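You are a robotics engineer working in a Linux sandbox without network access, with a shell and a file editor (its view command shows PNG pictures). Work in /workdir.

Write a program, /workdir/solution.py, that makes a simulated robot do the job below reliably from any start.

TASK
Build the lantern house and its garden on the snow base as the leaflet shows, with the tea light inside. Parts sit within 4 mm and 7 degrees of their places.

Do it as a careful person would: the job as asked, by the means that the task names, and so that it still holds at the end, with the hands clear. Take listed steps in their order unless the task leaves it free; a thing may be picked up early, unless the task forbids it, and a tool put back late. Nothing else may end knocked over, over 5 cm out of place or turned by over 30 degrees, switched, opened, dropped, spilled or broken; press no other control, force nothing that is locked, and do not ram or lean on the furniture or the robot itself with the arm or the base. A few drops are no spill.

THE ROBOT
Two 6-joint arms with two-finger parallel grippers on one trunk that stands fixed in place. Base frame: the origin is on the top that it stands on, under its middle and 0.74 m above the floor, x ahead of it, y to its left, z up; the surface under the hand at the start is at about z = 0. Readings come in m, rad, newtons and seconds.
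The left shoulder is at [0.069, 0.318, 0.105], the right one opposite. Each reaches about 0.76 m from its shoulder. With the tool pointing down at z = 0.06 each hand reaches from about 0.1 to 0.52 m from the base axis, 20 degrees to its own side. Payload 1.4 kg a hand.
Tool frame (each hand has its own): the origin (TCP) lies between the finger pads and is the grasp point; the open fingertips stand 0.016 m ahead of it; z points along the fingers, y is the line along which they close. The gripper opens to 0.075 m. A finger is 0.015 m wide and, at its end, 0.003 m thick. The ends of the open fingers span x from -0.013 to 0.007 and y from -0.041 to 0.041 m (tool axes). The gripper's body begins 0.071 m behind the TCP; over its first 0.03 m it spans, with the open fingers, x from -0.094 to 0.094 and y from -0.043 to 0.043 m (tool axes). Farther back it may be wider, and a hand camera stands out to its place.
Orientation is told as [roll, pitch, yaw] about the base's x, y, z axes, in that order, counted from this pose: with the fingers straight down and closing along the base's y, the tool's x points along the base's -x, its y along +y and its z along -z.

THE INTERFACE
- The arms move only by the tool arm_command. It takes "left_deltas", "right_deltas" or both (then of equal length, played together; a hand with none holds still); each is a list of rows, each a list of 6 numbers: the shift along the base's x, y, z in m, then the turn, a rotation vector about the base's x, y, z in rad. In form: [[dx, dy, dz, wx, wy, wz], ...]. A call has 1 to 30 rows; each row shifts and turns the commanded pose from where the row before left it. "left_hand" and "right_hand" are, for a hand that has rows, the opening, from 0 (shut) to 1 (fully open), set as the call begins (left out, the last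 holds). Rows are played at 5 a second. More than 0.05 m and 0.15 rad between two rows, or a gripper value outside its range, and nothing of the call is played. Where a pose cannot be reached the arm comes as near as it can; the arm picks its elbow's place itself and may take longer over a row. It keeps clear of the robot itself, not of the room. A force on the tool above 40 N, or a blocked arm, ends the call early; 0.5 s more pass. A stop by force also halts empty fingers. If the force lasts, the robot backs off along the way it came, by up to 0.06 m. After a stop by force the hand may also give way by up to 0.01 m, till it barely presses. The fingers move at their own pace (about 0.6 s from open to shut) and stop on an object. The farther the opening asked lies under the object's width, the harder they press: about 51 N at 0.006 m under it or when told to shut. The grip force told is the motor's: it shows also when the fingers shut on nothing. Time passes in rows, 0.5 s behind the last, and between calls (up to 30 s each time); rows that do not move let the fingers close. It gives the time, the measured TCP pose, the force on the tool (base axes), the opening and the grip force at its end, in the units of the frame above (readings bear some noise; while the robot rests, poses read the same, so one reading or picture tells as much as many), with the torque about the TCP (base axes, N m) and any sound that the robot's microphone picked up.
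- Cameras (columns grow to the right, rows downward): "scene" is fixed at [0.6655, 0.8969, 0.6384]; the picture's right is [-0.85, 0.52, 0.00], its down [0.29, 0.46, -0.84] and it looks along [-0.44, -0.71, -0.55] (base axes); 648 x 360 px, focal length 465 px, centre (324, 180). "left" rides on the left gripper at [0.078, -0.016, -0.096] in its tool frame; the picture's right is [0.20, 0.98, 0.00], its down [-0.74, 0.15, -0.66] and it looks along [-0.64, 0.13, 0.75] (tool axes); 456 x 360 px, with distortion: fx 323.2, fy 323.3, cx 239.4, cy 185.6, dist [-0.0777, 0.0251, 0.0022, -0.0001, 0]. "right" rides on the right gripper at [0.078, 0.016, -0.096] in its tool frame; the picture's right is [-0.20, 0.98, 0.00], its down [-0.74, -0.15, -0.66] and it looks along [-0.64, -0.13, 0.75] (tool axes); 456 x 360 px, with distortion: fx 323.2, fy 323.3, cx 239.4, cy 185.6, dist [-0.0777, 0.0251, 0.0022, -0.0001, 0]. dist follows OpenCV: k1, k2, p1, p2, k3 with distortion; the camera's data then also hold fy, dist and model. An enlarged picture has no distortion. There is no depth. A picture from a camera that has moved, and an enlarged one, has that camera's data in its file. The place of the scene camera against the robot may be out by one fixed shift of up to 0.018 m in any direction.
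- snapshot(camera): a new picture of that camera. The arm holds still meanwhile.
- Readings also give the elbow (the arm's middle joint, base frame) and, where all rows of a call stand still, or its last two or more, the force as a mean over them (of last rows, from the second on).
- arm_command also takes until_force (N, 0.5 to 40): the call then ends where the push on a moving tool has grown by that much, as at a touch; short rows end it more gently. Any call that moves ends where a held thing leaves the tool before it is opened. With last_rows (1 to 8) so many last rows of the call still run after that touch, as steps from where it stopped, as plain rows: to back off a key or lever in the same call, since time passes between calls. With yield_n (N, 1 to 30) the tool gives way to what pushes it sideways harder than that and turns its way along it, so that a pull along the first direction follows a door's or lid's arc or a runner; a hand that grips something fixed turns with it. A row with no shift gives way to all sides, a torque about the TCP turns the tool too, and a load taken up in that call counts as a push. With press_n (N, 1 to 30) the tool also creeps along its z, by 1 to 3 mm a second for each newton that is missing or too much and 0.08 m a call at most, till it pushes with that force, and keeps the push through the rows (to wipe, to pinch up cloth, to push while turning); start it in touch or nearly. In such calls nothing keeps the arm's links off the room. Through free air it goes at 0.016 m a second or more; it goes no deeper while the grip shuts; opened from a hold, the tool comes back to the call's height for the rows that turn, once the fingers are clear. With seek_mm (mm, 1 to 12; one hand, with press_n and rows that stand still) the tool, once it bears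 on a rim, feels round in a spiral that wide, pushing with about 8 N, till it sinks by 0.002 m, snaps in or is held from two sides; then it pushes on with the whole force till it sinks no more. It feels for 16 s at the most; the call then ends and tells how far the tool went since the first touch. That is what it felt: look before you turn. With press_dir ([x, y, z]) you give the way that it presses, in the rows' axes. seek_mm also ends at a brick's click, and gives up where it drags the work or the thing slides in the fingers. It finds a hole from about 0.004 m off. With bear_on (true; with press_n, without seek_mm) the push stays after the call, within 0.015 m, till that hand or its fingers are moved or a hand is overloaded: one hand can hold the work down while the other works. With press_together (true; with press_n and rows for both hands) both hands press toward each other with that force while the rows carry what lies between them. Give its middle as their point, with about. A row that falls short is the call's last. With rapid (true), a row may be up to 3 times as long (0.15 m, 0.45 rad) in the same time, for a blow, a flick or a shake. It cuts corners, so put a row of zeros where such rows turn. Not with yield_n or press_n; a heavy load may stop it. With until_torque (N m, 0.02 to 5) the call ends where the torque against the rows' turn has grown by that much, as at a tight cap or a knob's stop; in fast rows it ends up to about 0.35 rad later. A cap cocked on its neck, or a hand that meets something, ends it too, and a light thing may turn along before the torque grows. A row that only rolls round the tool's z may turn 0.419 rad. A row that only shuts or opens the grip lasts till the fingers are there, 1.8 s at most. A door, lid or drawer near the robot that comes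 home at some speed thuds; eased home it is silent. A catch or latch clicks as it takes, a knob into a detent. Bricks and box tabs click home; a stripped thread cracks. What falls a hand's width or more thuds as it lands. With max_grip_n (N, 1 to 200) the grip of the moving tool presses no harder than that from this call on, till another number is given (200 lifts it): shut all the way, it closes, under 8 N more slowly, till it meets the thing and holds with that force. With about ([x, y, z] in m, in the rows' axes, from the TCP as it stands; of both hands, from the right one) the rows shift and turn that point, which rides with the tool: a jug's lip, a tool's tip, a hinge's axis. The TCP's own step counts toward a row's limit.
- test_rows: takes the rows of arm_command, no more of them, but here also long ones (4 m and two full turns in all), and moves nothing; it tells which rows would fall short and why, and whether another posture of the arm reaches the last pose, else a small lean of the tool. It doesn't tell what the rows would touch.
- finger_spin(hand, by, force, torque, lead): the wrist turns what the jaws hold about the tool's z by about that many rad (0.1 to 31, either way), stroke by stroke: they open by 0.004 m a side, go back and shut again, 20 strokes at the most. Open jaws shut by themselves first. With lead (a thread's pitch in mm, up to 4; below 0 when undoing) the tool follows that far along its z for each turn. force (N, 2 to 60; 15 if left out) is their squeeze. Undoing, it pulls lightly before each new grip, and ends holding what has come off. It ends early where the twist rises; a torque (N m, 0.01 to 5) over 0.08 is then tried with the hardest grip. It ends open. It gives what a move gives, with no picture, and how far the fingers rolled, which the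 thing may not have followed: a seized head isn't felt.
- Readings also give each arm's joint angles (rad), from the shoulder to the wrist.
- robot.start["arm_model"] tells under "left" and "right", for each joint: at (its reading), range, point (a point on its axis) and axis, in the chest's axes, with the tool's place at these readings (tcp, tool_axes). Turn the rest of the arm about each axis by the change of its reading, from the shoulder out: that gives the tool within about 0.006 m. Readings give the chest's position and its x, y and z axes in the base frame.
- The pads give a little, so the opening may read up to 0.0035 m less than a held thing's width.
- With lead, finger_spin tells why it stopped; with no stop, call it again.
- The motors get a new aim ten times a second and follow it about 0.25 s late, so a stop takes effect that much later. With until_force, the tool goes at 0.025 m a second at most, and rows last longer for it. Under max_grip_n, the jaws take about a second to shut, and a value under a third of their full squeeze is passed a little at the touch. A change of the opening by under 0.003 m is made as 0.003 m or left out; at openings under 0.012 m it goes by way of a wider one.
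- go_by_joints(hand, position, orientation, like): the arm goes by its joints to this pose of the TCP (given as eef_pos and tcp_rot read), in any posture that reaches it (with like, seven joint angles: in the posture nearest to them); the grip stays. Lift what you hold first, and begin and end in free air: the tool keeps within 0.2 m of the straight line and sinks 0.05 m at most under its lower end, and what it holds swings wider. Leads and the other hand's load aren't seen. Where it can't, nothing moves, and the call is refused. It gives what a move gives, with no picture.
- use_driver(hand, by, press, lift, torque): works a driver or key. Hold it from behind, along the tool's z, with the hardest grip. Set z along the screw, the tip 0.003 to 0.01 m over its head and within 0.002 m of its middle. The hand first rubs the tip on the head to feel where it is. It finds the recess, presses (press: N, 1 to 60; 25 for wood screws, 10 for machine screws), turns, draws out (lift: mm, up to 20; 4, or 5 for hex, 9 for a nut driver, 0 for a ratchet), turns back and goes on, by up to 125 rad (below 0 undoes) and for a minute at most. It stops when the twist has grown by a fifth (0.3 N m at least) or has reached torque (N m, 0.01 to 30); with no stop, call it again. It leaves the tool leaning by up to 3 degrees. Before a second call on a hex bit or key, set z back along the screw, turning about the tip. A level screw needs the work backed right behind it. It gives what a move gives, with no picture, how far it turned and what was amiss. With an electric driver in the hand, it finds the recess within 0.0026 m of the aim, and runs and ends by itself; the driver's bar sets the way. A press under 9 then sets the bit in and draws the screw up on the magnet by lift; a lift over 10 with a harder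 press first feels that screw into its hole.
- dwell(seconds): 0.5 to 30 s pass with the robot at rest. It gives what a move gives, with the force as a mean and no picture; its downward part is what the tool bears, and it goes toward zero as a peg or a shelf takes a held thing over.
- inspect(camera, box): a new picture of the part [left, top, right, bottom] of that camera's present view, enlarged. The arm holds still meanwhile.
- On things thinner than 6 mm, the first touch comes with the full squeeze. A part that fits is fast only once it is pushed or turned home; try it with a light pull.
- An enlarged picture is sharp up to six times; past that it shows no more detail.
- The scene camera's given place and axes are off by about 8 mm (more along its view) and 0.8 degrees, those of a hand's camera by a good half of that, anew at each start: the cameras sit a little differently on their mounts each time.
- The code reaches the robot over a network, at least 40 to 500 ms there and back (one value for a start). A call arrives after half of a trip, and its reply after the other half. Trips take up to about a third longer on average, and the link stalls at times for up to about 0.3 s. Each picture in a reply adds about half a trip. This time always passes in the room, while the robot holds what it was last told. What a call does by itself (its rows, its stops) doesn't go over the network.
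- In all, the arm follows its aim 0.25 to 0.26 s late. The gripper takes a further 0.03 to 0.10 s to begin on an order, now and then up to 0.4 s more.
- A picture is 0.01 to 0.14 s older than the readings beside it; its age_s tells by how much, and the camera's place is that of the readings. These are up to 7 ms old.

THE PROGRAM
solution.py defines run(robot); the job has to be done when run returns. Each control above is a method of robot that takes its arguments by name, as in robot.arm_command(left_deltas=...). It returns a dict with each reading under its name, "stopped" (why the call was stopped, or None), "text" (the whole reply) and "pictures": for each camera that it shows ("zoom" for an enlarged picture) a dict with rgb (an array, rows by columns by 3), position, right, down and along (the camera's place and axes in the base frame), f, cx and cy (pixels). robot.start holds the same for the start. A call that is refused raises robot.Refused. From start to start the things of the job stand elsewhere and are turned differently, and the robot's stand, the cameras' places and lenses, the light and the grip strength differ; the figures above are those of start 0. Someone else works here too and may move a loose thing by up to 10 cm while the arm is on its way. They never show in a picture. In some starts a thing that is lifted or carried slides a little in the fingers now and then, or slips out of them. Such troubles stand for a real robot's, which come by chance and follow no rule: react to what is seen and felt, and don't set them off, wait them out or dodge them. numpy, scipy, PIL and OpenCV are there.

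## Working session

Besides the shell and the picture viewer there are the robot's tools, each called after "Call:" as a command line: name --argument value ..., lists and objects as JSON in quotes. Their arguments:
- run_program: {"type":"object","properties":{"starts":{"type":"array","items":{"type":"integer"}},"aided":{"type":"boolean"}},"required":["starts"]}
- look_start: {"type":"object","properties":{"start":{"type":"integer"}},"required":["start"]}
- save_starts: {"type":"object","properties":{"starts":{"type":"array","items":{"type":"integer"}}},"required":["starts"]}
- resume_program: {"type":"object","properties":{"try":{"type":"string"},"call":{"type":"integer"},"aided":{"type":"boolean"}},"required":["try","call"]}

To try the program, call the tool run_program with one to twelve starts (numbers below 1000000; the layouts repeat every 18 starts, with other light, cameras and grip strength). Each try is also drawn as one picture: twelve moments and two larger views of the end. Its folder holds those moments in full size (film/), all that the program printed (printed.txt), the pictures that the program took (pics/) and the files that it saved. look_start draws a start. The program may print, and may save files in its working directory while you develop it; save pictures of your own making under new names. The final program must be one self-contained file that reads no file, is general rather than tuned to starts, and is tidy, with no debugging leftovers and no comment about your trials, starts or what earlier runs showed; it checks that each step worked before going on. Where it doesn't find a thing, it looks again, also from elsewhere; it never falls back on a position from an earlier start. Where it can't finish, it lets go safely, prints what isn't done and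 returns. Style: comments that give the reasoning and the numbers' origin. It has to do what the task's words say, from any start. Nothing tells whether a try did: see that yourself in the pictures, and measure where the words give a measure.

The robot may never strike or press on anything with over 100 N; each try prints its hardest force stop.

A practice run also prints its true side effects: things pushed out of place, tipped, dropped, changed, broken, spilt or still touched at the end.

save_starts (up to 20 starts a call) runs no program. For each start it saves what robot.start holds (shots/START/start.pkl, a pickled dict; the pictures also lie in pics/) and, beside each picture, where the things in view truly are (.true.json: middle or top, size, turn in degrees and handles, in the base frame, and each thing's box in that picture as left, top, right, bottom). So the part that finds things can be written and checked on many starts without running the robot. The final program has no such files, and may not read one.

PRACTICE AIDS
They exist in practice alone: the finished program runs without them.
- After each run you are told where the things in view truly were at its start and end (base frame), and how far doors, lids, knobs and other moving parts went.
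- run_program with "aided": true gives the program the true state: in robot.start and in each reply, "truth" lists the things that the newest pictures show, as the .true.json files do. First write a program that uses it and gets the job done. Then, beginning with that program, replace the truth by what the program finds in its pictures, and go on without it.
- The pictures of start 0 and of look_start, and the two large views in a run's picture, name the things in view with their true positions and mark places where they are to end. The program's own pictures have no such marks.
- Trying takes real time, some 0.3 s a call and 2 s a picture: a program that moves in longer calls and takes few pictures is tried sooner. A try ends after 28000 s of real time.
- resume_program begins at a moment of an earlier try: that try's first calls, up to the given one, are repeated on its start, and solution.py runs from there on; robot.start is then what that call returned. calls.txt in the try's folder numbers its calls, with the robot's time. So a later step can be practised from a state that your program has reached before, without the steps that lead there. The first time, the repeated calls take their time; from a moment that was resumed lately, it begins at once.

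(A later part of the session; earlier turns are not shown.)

```bash
cd /workdir; wc -l src/*.py; cat dev/build.sh; cat dev/e7.py; cat dev/common.py
```

```text
   140 src/a_geom.py
    68 src/b_kin.py
   236 src/c_solid.py
   239 src/d_kit.py
    60 src/d_tool.py
   283 src/e_vision.py
   238 src/f_arm.py
   152 src/g_plan.py
   353 src/h_scene.py
   139 src/i_grasp.py
   601 src/j_job.py
  2509 total
#!/bin/bash
cd /workdir; cat src/*.py "$@" > solution.py; python -c "import ast;ast.parse(open('/workdir/solution.py').read())"; wc -l solution.py
def body(sc):
    if 'BLOB' in globals():
        for t in sc.parts:
            if t not in sc.undone: print(t.name,end='');sc.robot.judge(sc,t)
    sc.build();sc.retire();print('BUILT')
def run(robot): harness(robot,body)
GO_ON=True


import pickle, time, traceback
np.set_printoptions(precision=4,suppress=True,linewidth=170,legacy='1.25')
NAMES={'snow base':'base','battery tea light':'tea light','red door gable':'red gable','white back gable':'white gable','picket fence':'fence','grey roof':'roof','orange chimney':'chimney','tall fir tree':'tall tree','small fir tree':'small tree','wooden snowman':'snowman','star post':'star','black top hat':'hat','garden block':'garden block','wall block':'rack','lantern house leaflet':'leaflet','side wall':'wall'}
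def pack(s): return (s.rgb.astype(np.uint8),s.lens.focal,s.lens.centre,s.lens.distortion,s.pose,s.blind.astype(np.uint8),s.arm.hand,s.q,s.gap,s.reading,getattr(s,'fits',[]))
class Spy:
    def __init__(s,robot): s.r=robot;s.start=robot.start;s.Refused=robot.Refused;s.truth={};s.n=0;s.log=[];s.seen={};s.done={};s.current=None;s.damaged=None;s.note(robot.start)
    def note(s,r):
        for x in r.get('truth',[]):
            k=NAMES.get(x['name'],x['name'])
            s.truth[k]=[y for y in r['truth'] if y['name']==x['name']]
        sc=s.__dict__.get('sc')
        if sc is None: return
        for x in r.get('truth',[]):
            k=NAMES.get(x['name'],x['name']);c=np.array(x['centre']);held=[a.load.name for a in sc.arms if a.load]
            if k=='wall':
                if not s.done.get('right wall'): continue
                k=min(('left wall','right wall'),key=lambda n:norm(place_of(sc.things[n].home.pose)-c))
            if k in held or k not in sc.things or (k==s.current and k not in s.seen): s.seen.pop(k,None);continue
            if k in s.seen and (norm(c-s.seen[k][0])>0.0025 or abs(x['tilt']-s.seen[k][1])>3):
                print('  WATCH',s.n+1,k,s.seen[k],'->',c,x['tilt'],x['yaw'])
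                if s.done.get(k) and norm(c-s.done[k])>0.008: s.damaged=k
                s.seen[k]=(c,x['tilt'])
            s.seen.setdefault(k,(c,x['tilt']))
    def compare(s,se):
        try:
            th,sc=se.thing,se.job;b=s.truth['base'][0];B=standing(*b['centre'][:2],0,b['yaw']*DEG);G=B@inv(sc.base.pose)
            g=apply(G@th.pose,(th.body.middle*[0,0,1])[None])[0];S=(G@se.seat.pose)[:3,:3]
            x=min(s.truth['wall' if 'wall' in th.name else th.name],key=lambda x:norm(x['centre']-g))
            print('   = foot',(se.foot()/MM).round(1),'true-est',((x['centre']-g)@S/MM).round(),'tilt',x['tilt'],round(tilt_of(th.pose)/DEG,1))
        except KeyError: pass
    def brief(s): return [l for l in s.last['text'].splitlines() if not l.startswith(('left','right','time','chest'))]
    def judge(s,sc,thing):
        try:
            b=s.truth['base'][0];B=standing(*b['centre'][:2],0,b['yaw']*DEG);G=B@inv(sc.base.pose)@thing.home.pose
            g=apply(G,(thing.body.middle*[0,0,1])[None])[0]
            x=min(s.truth['wall' if 'wall' in thing.name else thing.name],key=lambda x:norm(x['centre']-g))
            s.done[thing.name]=list(x['centre']);s.seen[thing.name]=(np.array(x['centre']),x['tilt'])
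            print('  TRUE',((x['centre']-g)@B[:3,:3]/MM).round(),'foot',x['foot_top_z'][0],'tilt',x['tilt'],'yaw',round(wrap(x['yaw']*DEG-yaw_of(G))/DEG),'base',b['centre'][:2],b['yaw'])
        except KeyError: pass
    def __getattr__(s,k):
        def f(**kw):
            r=getattr(s.r,k)(**kw);s.note(r);s.last=r;s.n+=1
            s.log.append((k,kw,{a:b for a,b in r.items() if a!='pictures'}))
            if k=='arm_command' and 'seek_mm' not in kw and (r['stopped'] or 'reach' in r['text']):print('  !',s.n,r['stopped'],[l[:200] for l in r['text'].splitlines() if 'reach' in l])
            if s.damaged and not globals().get('GO_ON'): raise RuntimeError('damaged '+s.damaged)
            if s.n-s.__dict__.get('since',s.n)>300: raise RuntimeError('too long')
            return r
        return f
import base64,zlib
def state_of(sc):
    name=lambda h:None if h is None else getattr(h,'name',None) or h.hand
    arms=[{k:(v.__dict__ if k=='lens' else name(v) if k=='load' else v) for k,v in a.__dict__.items() if k!='robot'} for a in sc.arms]
    things={k:(name(t.host),t.on_host) for k,t in sc.things.items()};targets={k:([t.home]+t.spares).index(t.target) for k,t in sc.things.items() if t.target in [t.home]+t.spares[:4] and t.target and t.target.host}
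    return copy.deepcopy(dict(undone=[t.name for t in sc.undone],arms=arms,things=things,targets=targets,parking=[sc.parking[a] for a in sc.arms],n=sc.robot.n,truth=sc.robot.truth,extra={k:v for k,v in sc.__dict__.items() if k in('notes',)}))
def restore(cls,robot,d):
    sc=cls.__new__(cls);sc.robot=robot;sc.things=kit();sc.base,sc.leaflet=sc.things['base'],sc.things['leaflet'];sc.shots,sc.sightings,sc.arms=[],[],[]
    for x in d['arms']:
        a=Arm.__new__(Arm);a.__dict__.update(x);a.robot=robot;a.lens=Lens.__new__(Lens);a.lens.__dict__.update(x['lens']);a.load=x['load'] and sc.things[x['load']];a.load_width=x.get('load_width',0.005);a.refused=x.get('refused',[]);a.slipped=False;a.trail=x.get('trail',[]);sc.arms.append(a)
    by={**sc.things,**{a.hand:a for a in sc.arms},None:None}
    for k,(h,T) in d['things'].items(): sc.things[k].host,sc.things[k].on_host=by[h],T
    for k,t in sc.things.items(): t.target=([t.home]+t.spares)[d.get('targets',{}).get(k,0)]
    sc.parking=dict(zip(sc.arms,d['parking']));robot.n=d['n'];robot.truth=d['truth'];sc.__dict__.update(d['extra'])
    sc.roof=sc.things['roof'];sc.parts=[t for t in sc.things.values() if t.grips];sc.undone=[sc.things[k] for k in d['undone']] if 'undone' in d else [t for t in sc.parts if not t.at_home]
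    return sc
MARKS={}
def mark(sc,label):
    key=label
    while key in MARKS: key+='+'
    MARKS[key]=state_of(sc);sc.robot.current=label if label in sc.things else sc.robot.current;print('# mark',label,sc.robot.n,round(time.process_time()),__import__('resource').getrusage(0).ru_maxrss//1024)
    if label in sc.things or label=='end': sc.robot.since=sc.robot.n
def unblob(b): return pickle.loads(zlib.decompress(base64.b64decode(b)))
ALL=[]
_look=Scene.look
def _keep(sc,*a):
    ALL.append(_look(sc,*a))
    for k,x in enumerate(ALL):
        if type(x) is not tuple and x not in sc.shots: ALL[k]=pack(x)
    return ALL[-1]
Scene.look=_keep
def harness(robot,body):
    import sys,io
    real=sys.stdout;sys.stdout=open('log.txt','w',buffering=1)
    robot=Spy(robot);t=time.process_time()
    if 'BLOB' in globals(): sc=restore(Job,robot,unblob(BLOB))
    else: sc=Job(robot);sc.robot=robot
    n0=robot.n;robot.sc=sc
    try: body(sc)
    except Trouble as e: print('TROUBLE',e)
    except Exception: print(traceback.format_exc()[-700:])
    print('cpu',round(time.process_time()-t),'calls',robot.n,'pics',len(ALL),'MB',__import__('resource').getrusage(0).ru_maxrss//1024)
    pickle.dump(([s if type(s) is tuple else pack(s) for s in ALL],[('none',{},{})]*n0+robot.log,{k:t.pose for k,t in sc.things.items() if t.found},[(a.errors,a.nominal_mount) for a in sc.arms]),open('out.pkl','wb'))
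    pickle.dump(MARKS,open('marks.pkl','wb'))
    sys.stdout.close();sys.stdout=real;print(''.join(l[:150] for l in open('log.txt').readlines()[-2:]))
```

```bash
cd /workdir; cat src/j_job.py
```

```text
# ---------------------------------------------------------------- seating a part

# A chamfer of 1.2 mm leads a tab or peg in, and the hand lands to about 0.7 mm. A picture tells a seat's place as well
# as that across the line of sight, but worse along it, so the other arm watches from the side. Then the part is dabbed
# onto its seat, each time where the mouth is now likeliest to be, till it sinks.
LEAD_IN, TOUCH = 1.2 * MM, 0.6 * MM
DAB_HEIGHT, DAB_DEPTH = 4 * MM, 5.5 * MM                 # the arm gives 2 mm a newton, so a dab that misses presses with 2 N


def blur(shot, fit, frame, doubt):
    """The covariance, about the frame, of a fitted pose, or the given doubt where there is no fit.

    An outline that is a little off changes the size, and so the distance that the thing seems to have."""
    if not fit:
        return np.diag((doubt * UNITS) ** 2)
    line = place_of(shot.pose) - place_of(frame)
    share = EDGE_BIAS / min(0.06, norm(np.ptp(fit.outlines[0].points, axis=0)) / 2)
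    bias = block_diag(spread_about(line, share * norm(line), EDGE_BIAS), spread_about(line, share / 2, share * 2))
    return spread_in(frame, fit.spread, fit.frame) + bias


def askew(T, tool):
    """The angle by which a plate with this pose is out of line with the pads. They keep it in line, so a fit should too."""
    return np.arccos(np.abs(tool[:3, 1] @ T[:3, :3]).clip(0, 1).max())


class Seating:
    """Brings an arm's load onto its target. Places are those of the load's foot, counted from the middle of the seat's mouth."""

    def __init__(self, job, arm, guise):
        self.job, self.arm, self.thing, self.seat, self.guise = job, arm, arm.load, arm.load.target, guise
        self.bottom = -self.seat.depth * EZ
        self.sliding = self.thing is job.roof            # nothing guides it along its ridge, and it bears only at the bottom
        self.watcher, self.side_on_host = None, None     # the other arm, and its camera's pose against the seat's board
        self.board_pose = None                           # that board's pose, as the own camera has it
        self.spread = None                               # the covariance of the foot's place
        self.nudge = np.zeros(3)                         # makes up for what the dabs have been landing off

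    def tool(self, foot):
        return self.seat.pose @ pose(p=foot - self.bottom) @ self.guise @ inv(self.thing.on_host)

    def foot(self, T=None):
        """The foot's place now, or with the part at another pose."""
        return place_of(inv(self.seat.pose) @ (self.thing.pose if T is None else T)) + self.bottom

    def post_watcher(self):
        """Send the other arm where it sees much of the part and of the seat."""
        job, thing, host, other = self.job, self.thing, self.seat.host, self.job.other(self.arm)
        poised = self.tool(DAB_HEIGHT * EZ)
        rim = apply(host.pose, host.body.edges[:, 0])
        rim = rim[np.argsort(norm(rim - place_of(self.seat.pose)))[:120:4]]
        screens = job.bodies([thing, host]) + self.arm.as_obstacles(0, self.arm.reach(poised)[0])
        points, worth = np.vstack([rim, apply(poised @ thing.on_host, thing.body.dots)]), np.r_[[0.05] * len(rim), [0.06] * len(thing.body.dots)]
        if job.watch(other, points, worth, poised, self.arm.mount, screens):
            self.watcher = other

    def sight_board(self):
        """If the part or the house hides the seat's board from the own camera, look from near by and come back."""
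        job, arm, board = self.job, self.arm, self.seat.host.root
        if not job.track(board, job.look(arm), FLAT, pose(p=place_of(self.seat.pose))):
            shot = job.look_at(board, board.pose, arm, arm.q)
            if shot and job.track(board, shot, FLAT) is False:
                job.give_up(board)
            job.park(job.other(arm))
            self.go_over()
        self.board_pose = board.pose

    def sight_seat(self, shot, side):
        """Move the seat to where the own camera sees it or last saw it, and the watcher's camera to match. Gives both fits."""
        job, host, mouth = self.job, self.seat.host, pose(p=place_of(self.seat.pose))
        host.root.pose = self.board_pose
        own = job.track(host.root, shot, FLAT, mouth, rider=host)
        self.board_pose = host.root.pose
        if self.side_on_host is not None:
            side.pose = host.root.pose @ self.side_on_host
        other = side and job.anchor(host.root, side, OTHER_ARM if self.side_on_host is None else STILL, mouth, 0.5, rider=host)
        if not (own or other) and False in (own, other):
            job.give_up(host.root)
        if other:
            self.side_on_host = inv(host.root.pose) @ side.pose
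        return (job.track(host, shot, SEATED), side and job.anchor(host, side, SEATED)) if host.host else (own, other)

    def sight(self, doubts=HELD):
        """See where the part is against its seat, and how well that is known. Tells whether any camera saw it.

        The own camera sees a flat part edge on, so it seeks a large slide only where the watcher does not show it."""
        job, thing, host = self.job, self.thing, self.seat.host
        frame, tool = pose(p=place_of(thing.pose)), self.arm.pose if thing.host is self.arm else None
        shot = job.look(self.arm)
        side = self.watcher and job.look(self.watcher, apply(thing.pose, thing.body.middle[None] / 2)[0], 0.05 + 0.6 * thing.body.radius)
        own_seat, side_seat = self.sight_seat(shot, side) if host else (None, None)
        other = side_seat and job.fit(thing, side, SIDELONG[:len(doubts)], least=0.5)
        slid = [moved(thing.pose, step_in(tool, thing.pose, other.pose) * SLIDING, tool)] if other and tool is not None else []
        own = job.fit(thing, shot, doubts[:1] if other and thing.flat else doubts, tool, hints=slid)
        if own and thing.name in SLOTS and tool is not None and askew(own.pose, tool) > askew(thing.pose, tool) + 1.5 * DEG:
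            own = None
        thing.pose = own.pose if own else thing.pose
        part_spread, seat_spread = blur(shot, own, frame, SIDELONG[0]), blur(shot, own_seat, frame, FLAT[0])
        spread = part_spread + seat_spread
        if other:                                            # a Kalman step, shared out between the part and its seat
            weight = np.linalg.inv(spread + blur(side, side_seat, frame, None) + blur(side, other, frame, None))
            apart = step_in(frame, thing.pose, other.pose)
            T = moved(thing.pose, part_spread @ weight @ apart, frame)
            host.root.pose = moved(host.root.pose, -seat_spread @ weight @ apart * [1, 1, 1, 0, 0, 1], frame)
            thing.pose = T
            print("   fused", (spread @ weight @ apart / UNITS).round(1), ((apart - spread @ weight @ apart) / UNITS).round(1), round(np.sqrt(apart @ weight @ apart), 1))
            spread = (spread - spread @ weight @ spread) * max(1, apart @ weight @ apart / 6)
        self.spread = self.seat.pose[:3, :3].T @ spread[:3, :3] @ self.seat.pose[:3, :3]
        job.robot.compare(self)
        return bool(own or other)

    def may_be_home(self, slack):
        """Whether the last look lets the foot be within about `slack` of the seat's bottom."""
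        miss = self.foot() - self.bottom
        return miss @ np.linalg.solve(4 * self.spread + slack ** 2 * np.eye(3), miss) < 1

    def caught(self):
        """Whether this is the roof with one end still on a gable, which tilts its ridge by 5 degrees."""
        return self.sliding and abs(self.thing.miss(self.seat)[4]) > 3 * DEG

    def over(self, place):
        """The foot's place just over this one. A dab that jammed half way in makes the mouth seem lower than it is."""
        return np.r_[place[:2], max(place[2], 0) + DAB_HEIGHT]

    def hover(self):
        return raised(self.arm, self.tool(self.bottom), self.seat.aside)

    def go_over(self):
        self.job.travel(self.arm, self.arm.reach(self.hover())[0], rest=2)

    def approach(self):
        """Go over the seat, and again if the pictures from there show it elsewhere."""
        self.job.park(self.job.other(self.arm))
        if self.seat.host:
            self.seat.host.root.level()
        self.go_over()
        if self.seat.host:
            self.sight_board()
            self.post_watcher()
        for _ in range(2):
            self.sight()
            if alike(self.hover(), self.arm.pose, 8 * MM, 8 * DEG):
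                break
            self.guise = self.job.best_guise(self.arm, self.seat)
            if self.guise is None:
                raise Trouble(f"the {self.thing.name} has slid in the fingers")
            self.go_over()

    def poise(self, place, doubts=HELD):
        """Hold the part just over this place and look. If it has slid far in the fingers, the way has to be planned anew."""
        tool = self.tool(self.over(place) + self.seat.own_aside / 4)
        self.arm.follow([tool], 0.004)
        if self.arm.settle(tool, place_of(self.thing.on_host), 1.2 * MM) > 6 * MM:
            raise Trouble(f"the {self.thing.name} does not get over its place")
        self.sight(doubts)
        if not (alike(tool, self.tool(self.over(place)), 0.015, 12 * DEG) and self.arm.holds(self.arm.load_width)):
            raise Trouble(f"the {self.thing.name} has slid in the fingers")

    def lower(self, place, heights, angles, firm=0):
        """Rock the part through these heights over the place. It is expected to bear from the height `firm` down."""
        pivot, presses = place_of(self.thing.on_host), np.clip(firm - heights, 0, DAB_DEPTH)[:, None]
        sideways = self.arm.downward(pivot) @ self.seat.pose[:3, :3] * LEVEL
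        self.arm.follow(rocking(self.tool(place + heights[:, None] * EZ + presses * sideways), pivot, angles), 0.004)

    def dab(self, aim, depth):
        """Touch down at the aim. The next dab makes up for half of this one's error, but does not fight an obstacle."""
        heights = np.interp(np.arange(16), [4, 10], [self.over(aim)[2] - aim[2], -depth])
        self.lower(aim + self.nudge, heights, [14, 11, 8, 4, 0, 0, 0, 0, 12, 14, 14, 12, 9, 5, 0, 0], self.bottom[2] * self.sliding)
        self.nudge = np.clip(self.nudge + (aim - self.foot()) * LEVEL / 2, -1.5 * MM, 1.5 * MM)
        print("   dab", (aim / MM).round(1), (self.foot() / MM).round(1), self.arm.force)
        return self.foot()

    def lay(self):
        """Any place on the table will do."""
        self.poise(np.zeros(3))
        self.dab(np.zeros(3), 0.7 * DAB_DEPTH)
        return True

    def likeliest_mouth(self, misses):
        """Where to dab next, given the poses that were asked for and reached by the dabs that did not sink.

        The height at which they were stopped tells where along a line of sight the mouth is."""
        mouths = RANDOM.standard_t(3, (3000, 3)) @ np.linalg.cholesky(self.spread + TOUCH ** 2 * np.eye(3)).T
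        odds = np.ones(len(mouths))
        if misses:
            feet = self.foot(np.array(misses))
            near = np.exp(-(norm(mouths[:, None, None, :2] - feet[..., :2]) / LEAD_IN) ** 4)
            odds = (1 - near * [0.4, 0.8]).prod((1, 2)) / (1 + ((mouths[:, 2] - np.percentile(feet[:, 1, 2], 70)) / TOUCH) ** 2) ** 1.5
        gains = np.exp(-(cdist(mouths[:600, :2], mouths[:, :2]) / LEAD_IN) ** 2) @ odds
        return np.r_[mouths[gains.argmax(), :2], np.average(mouths[:, 2], weights=odds)]

    def press_on(self, aim, place):
        """Press deeper at this place for as long as the part gives way. Tells whether it has sunk into something."""
        depth, before = self.seat.depth, aim[2]
        for pressed in np.arange(2 * DAB_DEPTH, depth + DAB_DEPTH + 2 * MM, DAB_DEPTH):
            if self.foot()[2] > before - LEAD_IN:
                break
            before = self.foot()[2]
            heights = -np.minimum(pressed - np.r_[3.6, 1.8, [0] * 6] * MM, depth + 4 * MM)
            self.lower(np.r_[place[:2], aim[2]], heights, [10, 12, 14, 12, 9, 5, 0, 0], -depth)
            print("     on", (self.foot() / MM).round(1), self.arm.force)
        return self.foot()[2] < max(aim[2], -0.2 * depth) - 0.6 * depth

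    def insert(self):
        """Dab till the part sinks, and see that it has sunk into its seat.

        All but the plates may swivel in the fingers with each dab. A host that stands on the base itself, the roof or the
        snowman, may move with each too, and is dragged back."""
        host, swivels = self.seat.host, self.thing.name not in SLOTS
        wobbly, aim, misses = host.host is not None, np.zeros(3), []
        for count in range(14):
            if swivels or count % 3 == 0:
                self.poise(aim, DABBED if count and swivels else HELD)
            if not count:
                first_place = place_of(host.on_host @ self.seat.on_host)
            aim = self.likeliest_mouth(misses)
            landed = self.dab(aim, DAB_DEPTH)
            misses.append([self.tool(aim) @ self.thing.on_host, self.thing.pose])
            sunk = self.press_on(aim, aim if wobbly or self.sliding else landed)
            if sunk:
                self.sight(HELD[:1]) or self.sight()
                sunk = self.may_be_home(3.5 * MM) and not self.caught()
                print("   home", sunk, ((self.foot() - self.bottom) / MM).round(1), self.arm.force)
            on_base = host.on_host @ self.seat.on_host
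            drift = (place_of(on_base) - first_place) @ on_base[:3, :3] * LEVEL
            if wobbly and norm(drift) > 1.5 * MM:
                print("     back", (drift / MM).round(1))
                self.lower(self.foot() - drift, np.full(6, -3 * MM), [10, 12, 9, 5, 0, 0])
            if sunk:
                return True
            if self.foot()[2] < max(aim[2], 0) - 2 * LEAD_IN:
                self.arm.follow([self.tool(self.over(np.r_[self.foot()[:2], aim[2]]))], 0.003)

    def sits(self):
        """Whether the part, once let go, is on its seat, with a margin against the 4 mm and 7 degrees allowed.

        Taking it out again has its risks too, so a doubtful part is first looked at from better places."""
        self.thing.put(self.seat.host, self.seat.pose @ self.guise)
        good = self.sight(SEATED) and self.may_be_home(2.7 * MM) and norm(self.thing.miss(self.seat)[3:5]) < 4.5 * DEG
        print("   sits", good, (self.thing.miss(self.seat) / UNITS).round(1))
        if not good and self.seat.host:
            self.thing.pose = self.seat.pose @ self.guise
            good = self.job.examine(self.thing) and self.thing.within(self.seat, 3 * MM, 5.5 * DEG)
        if not good or self.caught():
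            return False
        if self.thing.has_face and self.seat is self.thing.home:
            self.job.sight_face(self.thing)
            if abs(self.thing.miss(self.seat)[5]) > 4 * DEG:
                return False
        self.thing.on_host = self.seat.on_host @ (np.eye(4) if self.seat is self.thing.home else self.guise)
        return True


# ---------------------------------------------------------------- building
< truncated lines 257-315 >
...       return arm, holds[arm].tools[k], holds[arm].widths[k[0]]
        if not thing.host:
            thing.lose()                                     # it may not lie as it is thought to
        raise Trouble(f"there is no hold on the {thing.name}")

    def plan_passing(self, giver):
        """The other arm's hold on the giver's load, its width, the seat that it goes to, and the giver's joint angles."""
        thing, taker, holds = giver.load, self.other(giver), self.holds_on(giver.load)
        ways = self.ways_home(thing, holds, {taker: 0})
        prices = holds[taker].beside(np.min([way[0] for way in ways], 0), giver, inv(thing.on_host), giver.load_width)
        for k in cheapest(prices, 12):
            q = meeting(holds[giver], holds[taker], holds[taker].tools[k])
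            if q is not None:
                print("  plan", taker.hand, round(prices[k], 1), k[0] // len(LEANS), round(LEANS[k[0] % len(LEANS)] / DEG), "PASS", min(ways, key=lambda way: way[0][k])[2] is thing.home)
                return holds[taker].tools[k], holds[taker].widths[k[0]], min(ways, key=lambda way: way[0][k])[2], q
        raise Trouble(f"the {thing.name} cannot be handed over as it is held")

    def sight(self, thing, shot):
        """Make sure of a thing that is to be taken, and of the board that it stands in."""
        if not shot:
            raise Trouble(f"there is no view of the {thing.name}")
        if thing.host and self.track(thing.root, shot, FLAT) is False:
            self.give_up(thing.root)
        if not self.track(thing, shot, LOOSE):
            self.give_up(thing)

    def sight_again(self, thing, shot):
        """From where the fingers come in, a plate is seen edge on; the board that it stands in places it better."""
        if not (thing.host and self.track(thing.root, shot, FLAT, rider=thing) or self.track(thing, shot, JUST_SEEN, least=0.25)):
            self.give_up(thing)

    def sight_face(self, thing):
        """Find which way the snowman looks, from his likeliest front. A turn that hides his face scores nothing, and
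        one that expects it where it is not scores less."""
        turns, scores = turn(2, np.arange(360) * DEG), np.zeros(360)
        for _ in range(4):
            shot = self.look_at(thing, thing.pose, side=FRONT)
            self.sight(thing, shot)
            points = apply(thing.pose @ turns, FACE).reshape(-1, 3)
            plain = [(Body(*thing.body.solids[:-1]), thing.pose, 0), *self.bodies([thing])]
            shown = shot.shows(shot.pixels(points)) & ~hidden(place_of(shot.pose), points, plain)
            like = likeness(sample(shot.tones, shot.pixels(points)).reshape(360, -1, 3), FACE_PAINTS)
            scores += ((like - 0.25) * shown.reshape(360, -1)).sum(1)
            best = sum(np.roll(scores, k) for k in range(-3, 4)).argmax()
            thing.pose, scores = thing.pose @ turns[best], np.roll(scores, -best)
            print("   face", best, round(yaw_of(thing.pose) / DEG), scores[0].round(1))
            if scores[0] > 2:
                break

    def take(self, thing):
        """Shut a hand on the thing. Gives the arm and its tool's pose."""
        if thing.has_face and not thing.at_home:
            self.sight_face(thing)
        arm, hold, width = self.plan(thing, self.arms)
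        self.sight(thing, self.look_at(thing, thing.pose, arm, arm.reach(backed(arm, thing.pose @ hold))[0]))
        self.park(self.other(arm))
        for _ in range(3):
            arm, hold, width = self.plan(thing, [arm])
            arm.set_gap(width + SPARE, 1)
            planned = thing.pose @ hold
            self.travel(arm, arm.reach(backed(arm, planned))[0], rest=2)
            self.sight_again(thing, self.look(arm))
            if norm(place_of(thing.pose @ hold) - place_of(planned)) < 5 * MM:
                return arm, self.grasp(arm, thing, hold, width)
        raise Trouble(f"the {thing.name} does not stay put")

    def grasp(self, arm, thing, hold, width):
        """Come in along the fingers and shut them. Gives the tool's pose."""
        tool = thing.pose @ hold
        try:
            arm.follow([backed(arm, tool, share) for share in (1, 0.8, 0.6, 0.45, 0.3, 0.2, 0.1, 0.05)], 0.004)
            if arm.settle(tool, FINGERTIP, 1.3 * MM) > 3 * MM:
                raise Trouble(f"the fingers do not get around the {thing.name}")
            off = step_between(np.eye(4), inv(tool) @ arm.pose)
            arm.set_gap(0, 6, max_grip_n=thing.squeeze)
            print("  grip", (off * np.repeat([1 / MM, 1 / DEG], 3)).round(1), "gap", round(arm.gap / MM, 1), width / MM)
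            if not arm.holds(width):
                raise Trouble(f"the fingers missed the {thing.name}")
        except Trouble:
            self.let_go(arm, width)
            raise
        thing.host, thing.on_host = arm, inv(hold @ stepped(np.eye(4), off * SLIDING))
        arm.load, arm.load_width = thing, width
        return tool

    def hand_over(self, giver):
        """Pass the load to the other hand. The arms do not quite agree on places, so the taker looks from two sides first."""
        thing, taker = giver.load, self.other(giver)
        self.park(taker)
        self.track(thing, self.look(giver), HELD, giver.pose)
        hold, width, target, q = self.plan_passing(giver)
        self.travel(giver, q, rest=2)
        self.track(thing, self.look(giver), HELD, giver.pose)
        held, dots = thing.on_host, apply(thing.pose, thing.body.dots)
        try:
            taker.set_gap(width + SPARE, 1)
            self.watch(taker, dots, np.full(len(dots), 0.1), thing.pose @ hold, taker.mount, giver.as_obstacles(0))
            self.track(thing, self.look(taker, dots.mean(0), 0.05 + thing.body.radius), OFFERED)
            self.travel(taker, taker.reach(backed(taker, thing.pose @ hold))[0], rest=2)
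            if not self.track(thing, self.look(taker), (LOOSE[0], OFFERED[1]), least=0.3):
                raise Trouble(f"the {thing.name} is not where it is held out")
            self.grasp(taker, thing, hold, width)
        except Trouble:
            thing.on_host = held
            raise
        thing.target = target
        self.let_go(giver, giver.load_width)

    def lift(self, arm, tool):
        clear = shift(z=LIFT) @ tool
        arm.follow([clear, *line(clear, raised(arm, tool), 0.008, 0.04)], 0.004)

    def let_go(self, arm, width):
        """Stop pushing, open the fingers where they are, and draw them back."""
        tool = arm.pose
        arm.follow([tool] * 2, 0.004)
        arm.set_gap(width + SPARE, 3)
        arm.load = None
        arm.follow([backed(arm, tool, share) for share in (0.1, 0.2, 0.3, 0.45, 0.6, 0.8, 1, 1)])

    def best_guise(self, arm, seat):
        """The turn in which the arm's load is best left on the seat, or None if the arm cannot leave it there."""
        thing = arm.load
        lenient = [(body, T, margin - 3 * MM) for body, T, margin in self.obstacles(arm, alone=True)]
        prices = station_prices(arm, thing, seat.pose, (seat.pose @ thing.guises @ inv(thing.on_host))[None],
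                                np.array([arm.load_width]), turning_prices(thing, seat), lenient, seat.aside)[0]
        return thing.guises[prices.argmin()] if np.isfinite(prices.min()) else None

    def set_down(self, arm, seats):
        """Leave the arm's load on the first of these seats that it can reach as it is held. Tells whether it sits there."""
        thing = arm.load
        for thing.target in seats:
            guise = self.best_guise(arm, thing.target)
            if guise is not None:
                break
        else:
            thing.target = None                              # it has to change hands
            raise Trouble(f"the {thing.name} cannot be set down as it is held")
        seating = Seating(self, arm, guise)
        seating.approach()
        mark(self, "over " + thing.name)
        try:
            if not (seating.insert() if thing.target.depth else seating.lay()):
                raise Trouble(f"the {thing.name} does not go into its place")
        except Trouble:
            self.lift(arm, arm.pose)
            raise
        self.let_go(arm, arm.load_width)
        return seating.sits()

    def install(self, thing):
        """Bring the thing home, whatever befalls it on the way. If it will not go in as it is held, it is set down elsewhere."""
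        failures = 0
        for arm in self.arms:
            arm.refused.clear()
        for _ in range(14):
            try:
                del self.shots[:-1]                          # older pictures no longer show the table as it is
                self.take_stock()
                if thing.host not in self.arms:
                    self.lift(*self.take(thing))
                if thing.target is None and failures < 3:
                    self.hand_over(thing.host)
                spares, target = self.spare_seats(thing, failures > 2), [thing.target] * bool(thing.target)
                sits = self.set_down(thing.host, target + spares if failures < 2 else spares + target)
                if sits and thing.target is thing.home:
                    return
                failures = 0
            except Trouble as trouble:
                print(f"{trouble}; trying again")
                failures = (failures + (not self.missing())) * (thing.host in self.arms)
                self.check_loads()
        raise Trouble(f"the {thing.name} does not get into its place")

    def check_loads(self):
        """The fingers shut when their load slips. It has then fallen, unless they have caught it again."""
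        for arm in self.arms:
            thing = arm.load
            if thing and (arm.slipped or not arm.holds(arm.load_width)):
                arm.load, arm.slipped = None, False
                arm.set_gap(0, 6)
                if arm.gap > 1.5 * MM:
                    self.regain(arm, thing)
                else:
                    thing.pose = shift(z=-apply(thing.pose, thing.body.dots)[:, 2].min()) @ thing.pose
                    thing.lose()

    def regain(self, arm, thing):
        """Find how far the thing has slid and swung, given that it touches both fingers."""
        def pinched(T):
            return np.all([np.abs(clearance(apply(inv(T) @ tool, balls[:, :3]), balls[:, 3], [(thing.body, np.eye(4), 0)])) < 2 * MM
                           for balls in (finger, finger * [1, -1, 1, 1])], 0)

        arm.load, arm.load_width = thing, arm.gap + MM
        tool, finger, shot = arm.pose, FINGER_BALLS + [0, arm.load_width / 2, 0, 0], self.look(arm)
        slides = RANDOM.normal(size=(4, 3000, 6)) * [15, 0, 25, 0, 35, 0] * UNITS
        T = max((self.search(thing, [shot], pinched, poses=each) for each in moved(thing.pose, slides, tool)), key=lambda each: each[1])[0]
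        if T is not None:
            print("  regain", (step_in(tool, thing.pose, T) / UNITS).round())
            thing.pose = moved(thing.pose, step_in(tool, thing.pose, T) * SLIDING, tool)

    def examine(self, thing):
        """Place a seated part against what bears it, from near by and from two sides. Tells whether it was seen.

        Each picture counts by how well it shows both."""
        frame, weights, pulls = pose(p=place_of(thing.pose)), [], []
        for side in (EX / 2 + EY, EX / 2 - EY, -EX):
            shot = len(weights) < 2 and self.look_at(thing, thing.pose, side=side)
            board = shot and self.anchor(thing.root, shot, OTHER_ARM, frame, rider=thing.host)
            fit = board and self.fit(thing, shot, SEATED)
            if fit:
                weights.append(np.linalg.inv(blur(shot, board, frame, None) + blur(shot, fit, frame, None)))
                pulls.append(weights[-1] @ step_in(frame, thing.pose, fit.pose))
        if weights:
            thing.pose = moved(thing.pose, np.linalg.solve(sum(weights), sum(pulls)), frame)
        print("   examined", thing.name, len(weights), (thing.miss(thing.home) / UNITS).round(1))
        return bool(weights)

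    def centre_roof(self):
        """The roof has 5 mm of play each way along its ridge. If it has slid, it is taken beside the chimney and slid back."""
        roof = self.roof
        for _ in range(3):
            slid = self.examine(roof) * place_of(inv(roof.home.pose) @ roof.pose)[0]
            if abs(slid) < 2.7 * MM:
                return
            try:
                arm, tool = self.take(roof)
                arm.settle(pose(p=-slid * roof.home.pose[:3, 0]) @ tool, FINGERTIP, MM)
            except Trouble as trouble:
                print(trouble)
            roof.put(self.base, roof.home.pose)
            for arm in self.arms:
                if arm.load:
                    self.let_go(arm, arm.load_width)

    def strays(self):
        """The parts that later steps have put out of place. All are seen from two sides, and doubtful ones examined.

        Those before the roof are shut in by it."""
        def doubtful(thing, shot):
            fit = self.fit(thing, shot, SEATED)
            return fit is False or fit and not thing.within(thing.home, 2.5 * MM, 5 * DEG, fit.pose)

        shots = [self.look_at(self.base, self.base.pose, side=side) for side in (FRONT + EX, FRONT - EX)]
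        shots = [shot for shot in shots if shot and self.anchor(self.base, shot, OTHER_ARM)]
        return [thing for thing in self.parts[self.parts.index(self.roof):]
                if any(doubtful(thing, shot) for shot in shots)
                and not (self.examine(thing) and thing.within(thing.home, 3.7 * MM, 6.5 * DEG))]

    def build(self):
        if not self.base.found:
            self.survey()
        for _ in range(3):
            while self.undone:
                thing = self.undone[0]
                mark(self, thing.name)
                if not (thing is self.roof and thing.at_home):
                    self.install(thing)
                if self.roof in (thing, thing.host):
                    self.centre_roof()
                self.robot.judge(self, thing)
                self.undone.remove(thing)
            mark(self, "end")
            self.undone = self.strays()
            if not self.undone:
                return
        raise Trouble("parts keep coming out of place")

    def retire(self):
        """Set down what a hand still holds, and draw both arms back."""
        self.check_loads()
        for arm in self.arms:
            for step in (lambda: arm.load and self.set_down(arm, self.spare_seats(arm.load) + self.spare_seats(arm.load, True)), lambda: self.park(arm)):
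                try:
                    step()
                except Trouble as trouble:
                    print(trouble)


def run(robot):
    job = Job(robot)
    try:
        job.build()
        print("The lantern house and its garden are built.")
    except (Trouble, robot.Refused) as trouble:
        print(f"Stopped, as {trouble}. Not done: {', '.join(thing.name for thing in job.undone)}.")
    job.retire()
```

```bash
cd /workdir; dev/build.sh dev/common.py dev/e7.py; sed -n 255,318p src/j_job.py
```

```text
2611 solution.py

# ---------------------------------------------------------------- building

FRONT = -EY


class Job(Scene):
    def __init__(self, robot):
        super().__init__(robot)
        self.parts = [thing for thing in self.things.values() if thing.grips]
        self.undone, self.roof = list(self.parts), self.things["roof"]

    def spare_seats(self, thing, anyhow=False):
        """Free seats that fit the thing, then free places on the table. There it is stood on a tab or peg only if need be.

        The table's edges are not known, but it surely reaches from one thing on it to another."""
        others = [t for t in self.things.values() if t.placed and t is not thing]
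        places = np.array([place_of(t.pose) for t in others if t.grips])
        seats = [seat for seat in thing.spares if norm(places - place_of(seat.pose)).min() > 0.015]
        feet = [arm_foot(hand) for hand in HANDS]
        fixed = [(MAST, np.eye(4), 0.03), (STAND, self.leaflet.pose, 0.03)] + [(FOOT, foot_pose(hand), 0.03) for hand in HANDS]
        for rest in thing.rests[bool(thing.spares) and not anyhow:]:
            ends, (share, yaw, luck) = RANDOM.choice([place_of(t.pose) for t in others] + feet, (2, 1000)), RANDOM.random((3, 1000))
            x, y, _ = (ends[0] + share[:, None] * (ends[1] - ends[0])).T
            poses = standing(x, y, 0, 2 * np.pi * yaw) @ pose(p=-apply(rest, thing.body.middle[None])[0] * LEVEL) @ rest
            room = clearance(apply(poses, thing.body.dots), np.zeros(len(thing.body.dots)), fixed + self.bodies([thing]), 0.07)
            prices = 0.05 * cdist(place_of(poses), feet).max(1) + 0.02 * luck - room
            seats += [Seat(None, poses[k]) for k in np.argsort(prices) if room[k] > 0.02][:24]
        return seats

    def holds_on(self, thing):
        borne = self.borne(thing)
        return {arm: Holds(arm, thing, borne, self.obstacles(arm, [thing], alone=True)) for arm in self.arms}

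    def ways_home(self, thing, holds, taking):
        """Given what it costs the arms to take each hold: rows of the prices in all, the arm, and the seat that it goes to.

        Where it is dear to go straight home, the thing may be left on a spare seat, from which either arm can take it anew."""
        ways = [(prices + holds[arm].leaving(thing.home), arm, thing.home) for arm, prices in taking.items()]
        if min(prices.min() for prices, _, _ in ways) > 2 * RELAY:
            for seat in (seat for seat in self.spare_seats(thing) if tilt_of(seat.pose) < 1):
                onward = RELAY + min((each.leaving(seat) + each.leaving(thing.home)).min() for each in holds.values())
                ways += [(prices + holds[arm].leaving(seat) + onward, arm, seat) for arm, prices in taking.items()]
        return ways

    def plan(self, thing, arms):
        """The cheapest arm and hold (tool pose in the thing, width) with which to take the thing. Sets its target.

        A hand that picks up a fallen thing would meet the table in standing it up, so the thing is to change hands. In a
        tight corner no hold may allow that; then any will do, to lay it where there is more room."""
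        holds = self.holds_on(thing)
        taking = {arm: holds[arm].taking() for arm in arms}
        ways = self.ways_home(thing, holds, taking) if tilt_of(thing.pose) < 1 else []
        for arm in [] if any(np.isfinite(way[0]).any() for way in ways) else arms:
            onward = np.min([way[0] for way in self.ways_home(thing, holds, {self.other(arm): 0})], 0)
            passing = holds[arm].passing(taking[arm], holds[self.other(arm)], onward)
            ways.append((np.minimum(passing, taking[arm] + 10 * RELAY), arm, None))
        prices, arm, thing.target = min(ways, key=lambda way: way[0].min())
        for k in cheapest(prices, 1):
            print("  plan", arm.hand, round(prices[k], 1), k[0] // len(LEANS), round(LEANS[k[0] % len(LEANS)] / DEG), "RELAY" * (thing.target is not thing.home))
            return arm, holds[arm].tools[k], holds[arm].widths[k[0]]
        if not thing.host:
            thing.lose()                                     # it may not lie as it is thought to
        raise Trouble(f"there is no hold on the {thing.name}")
```

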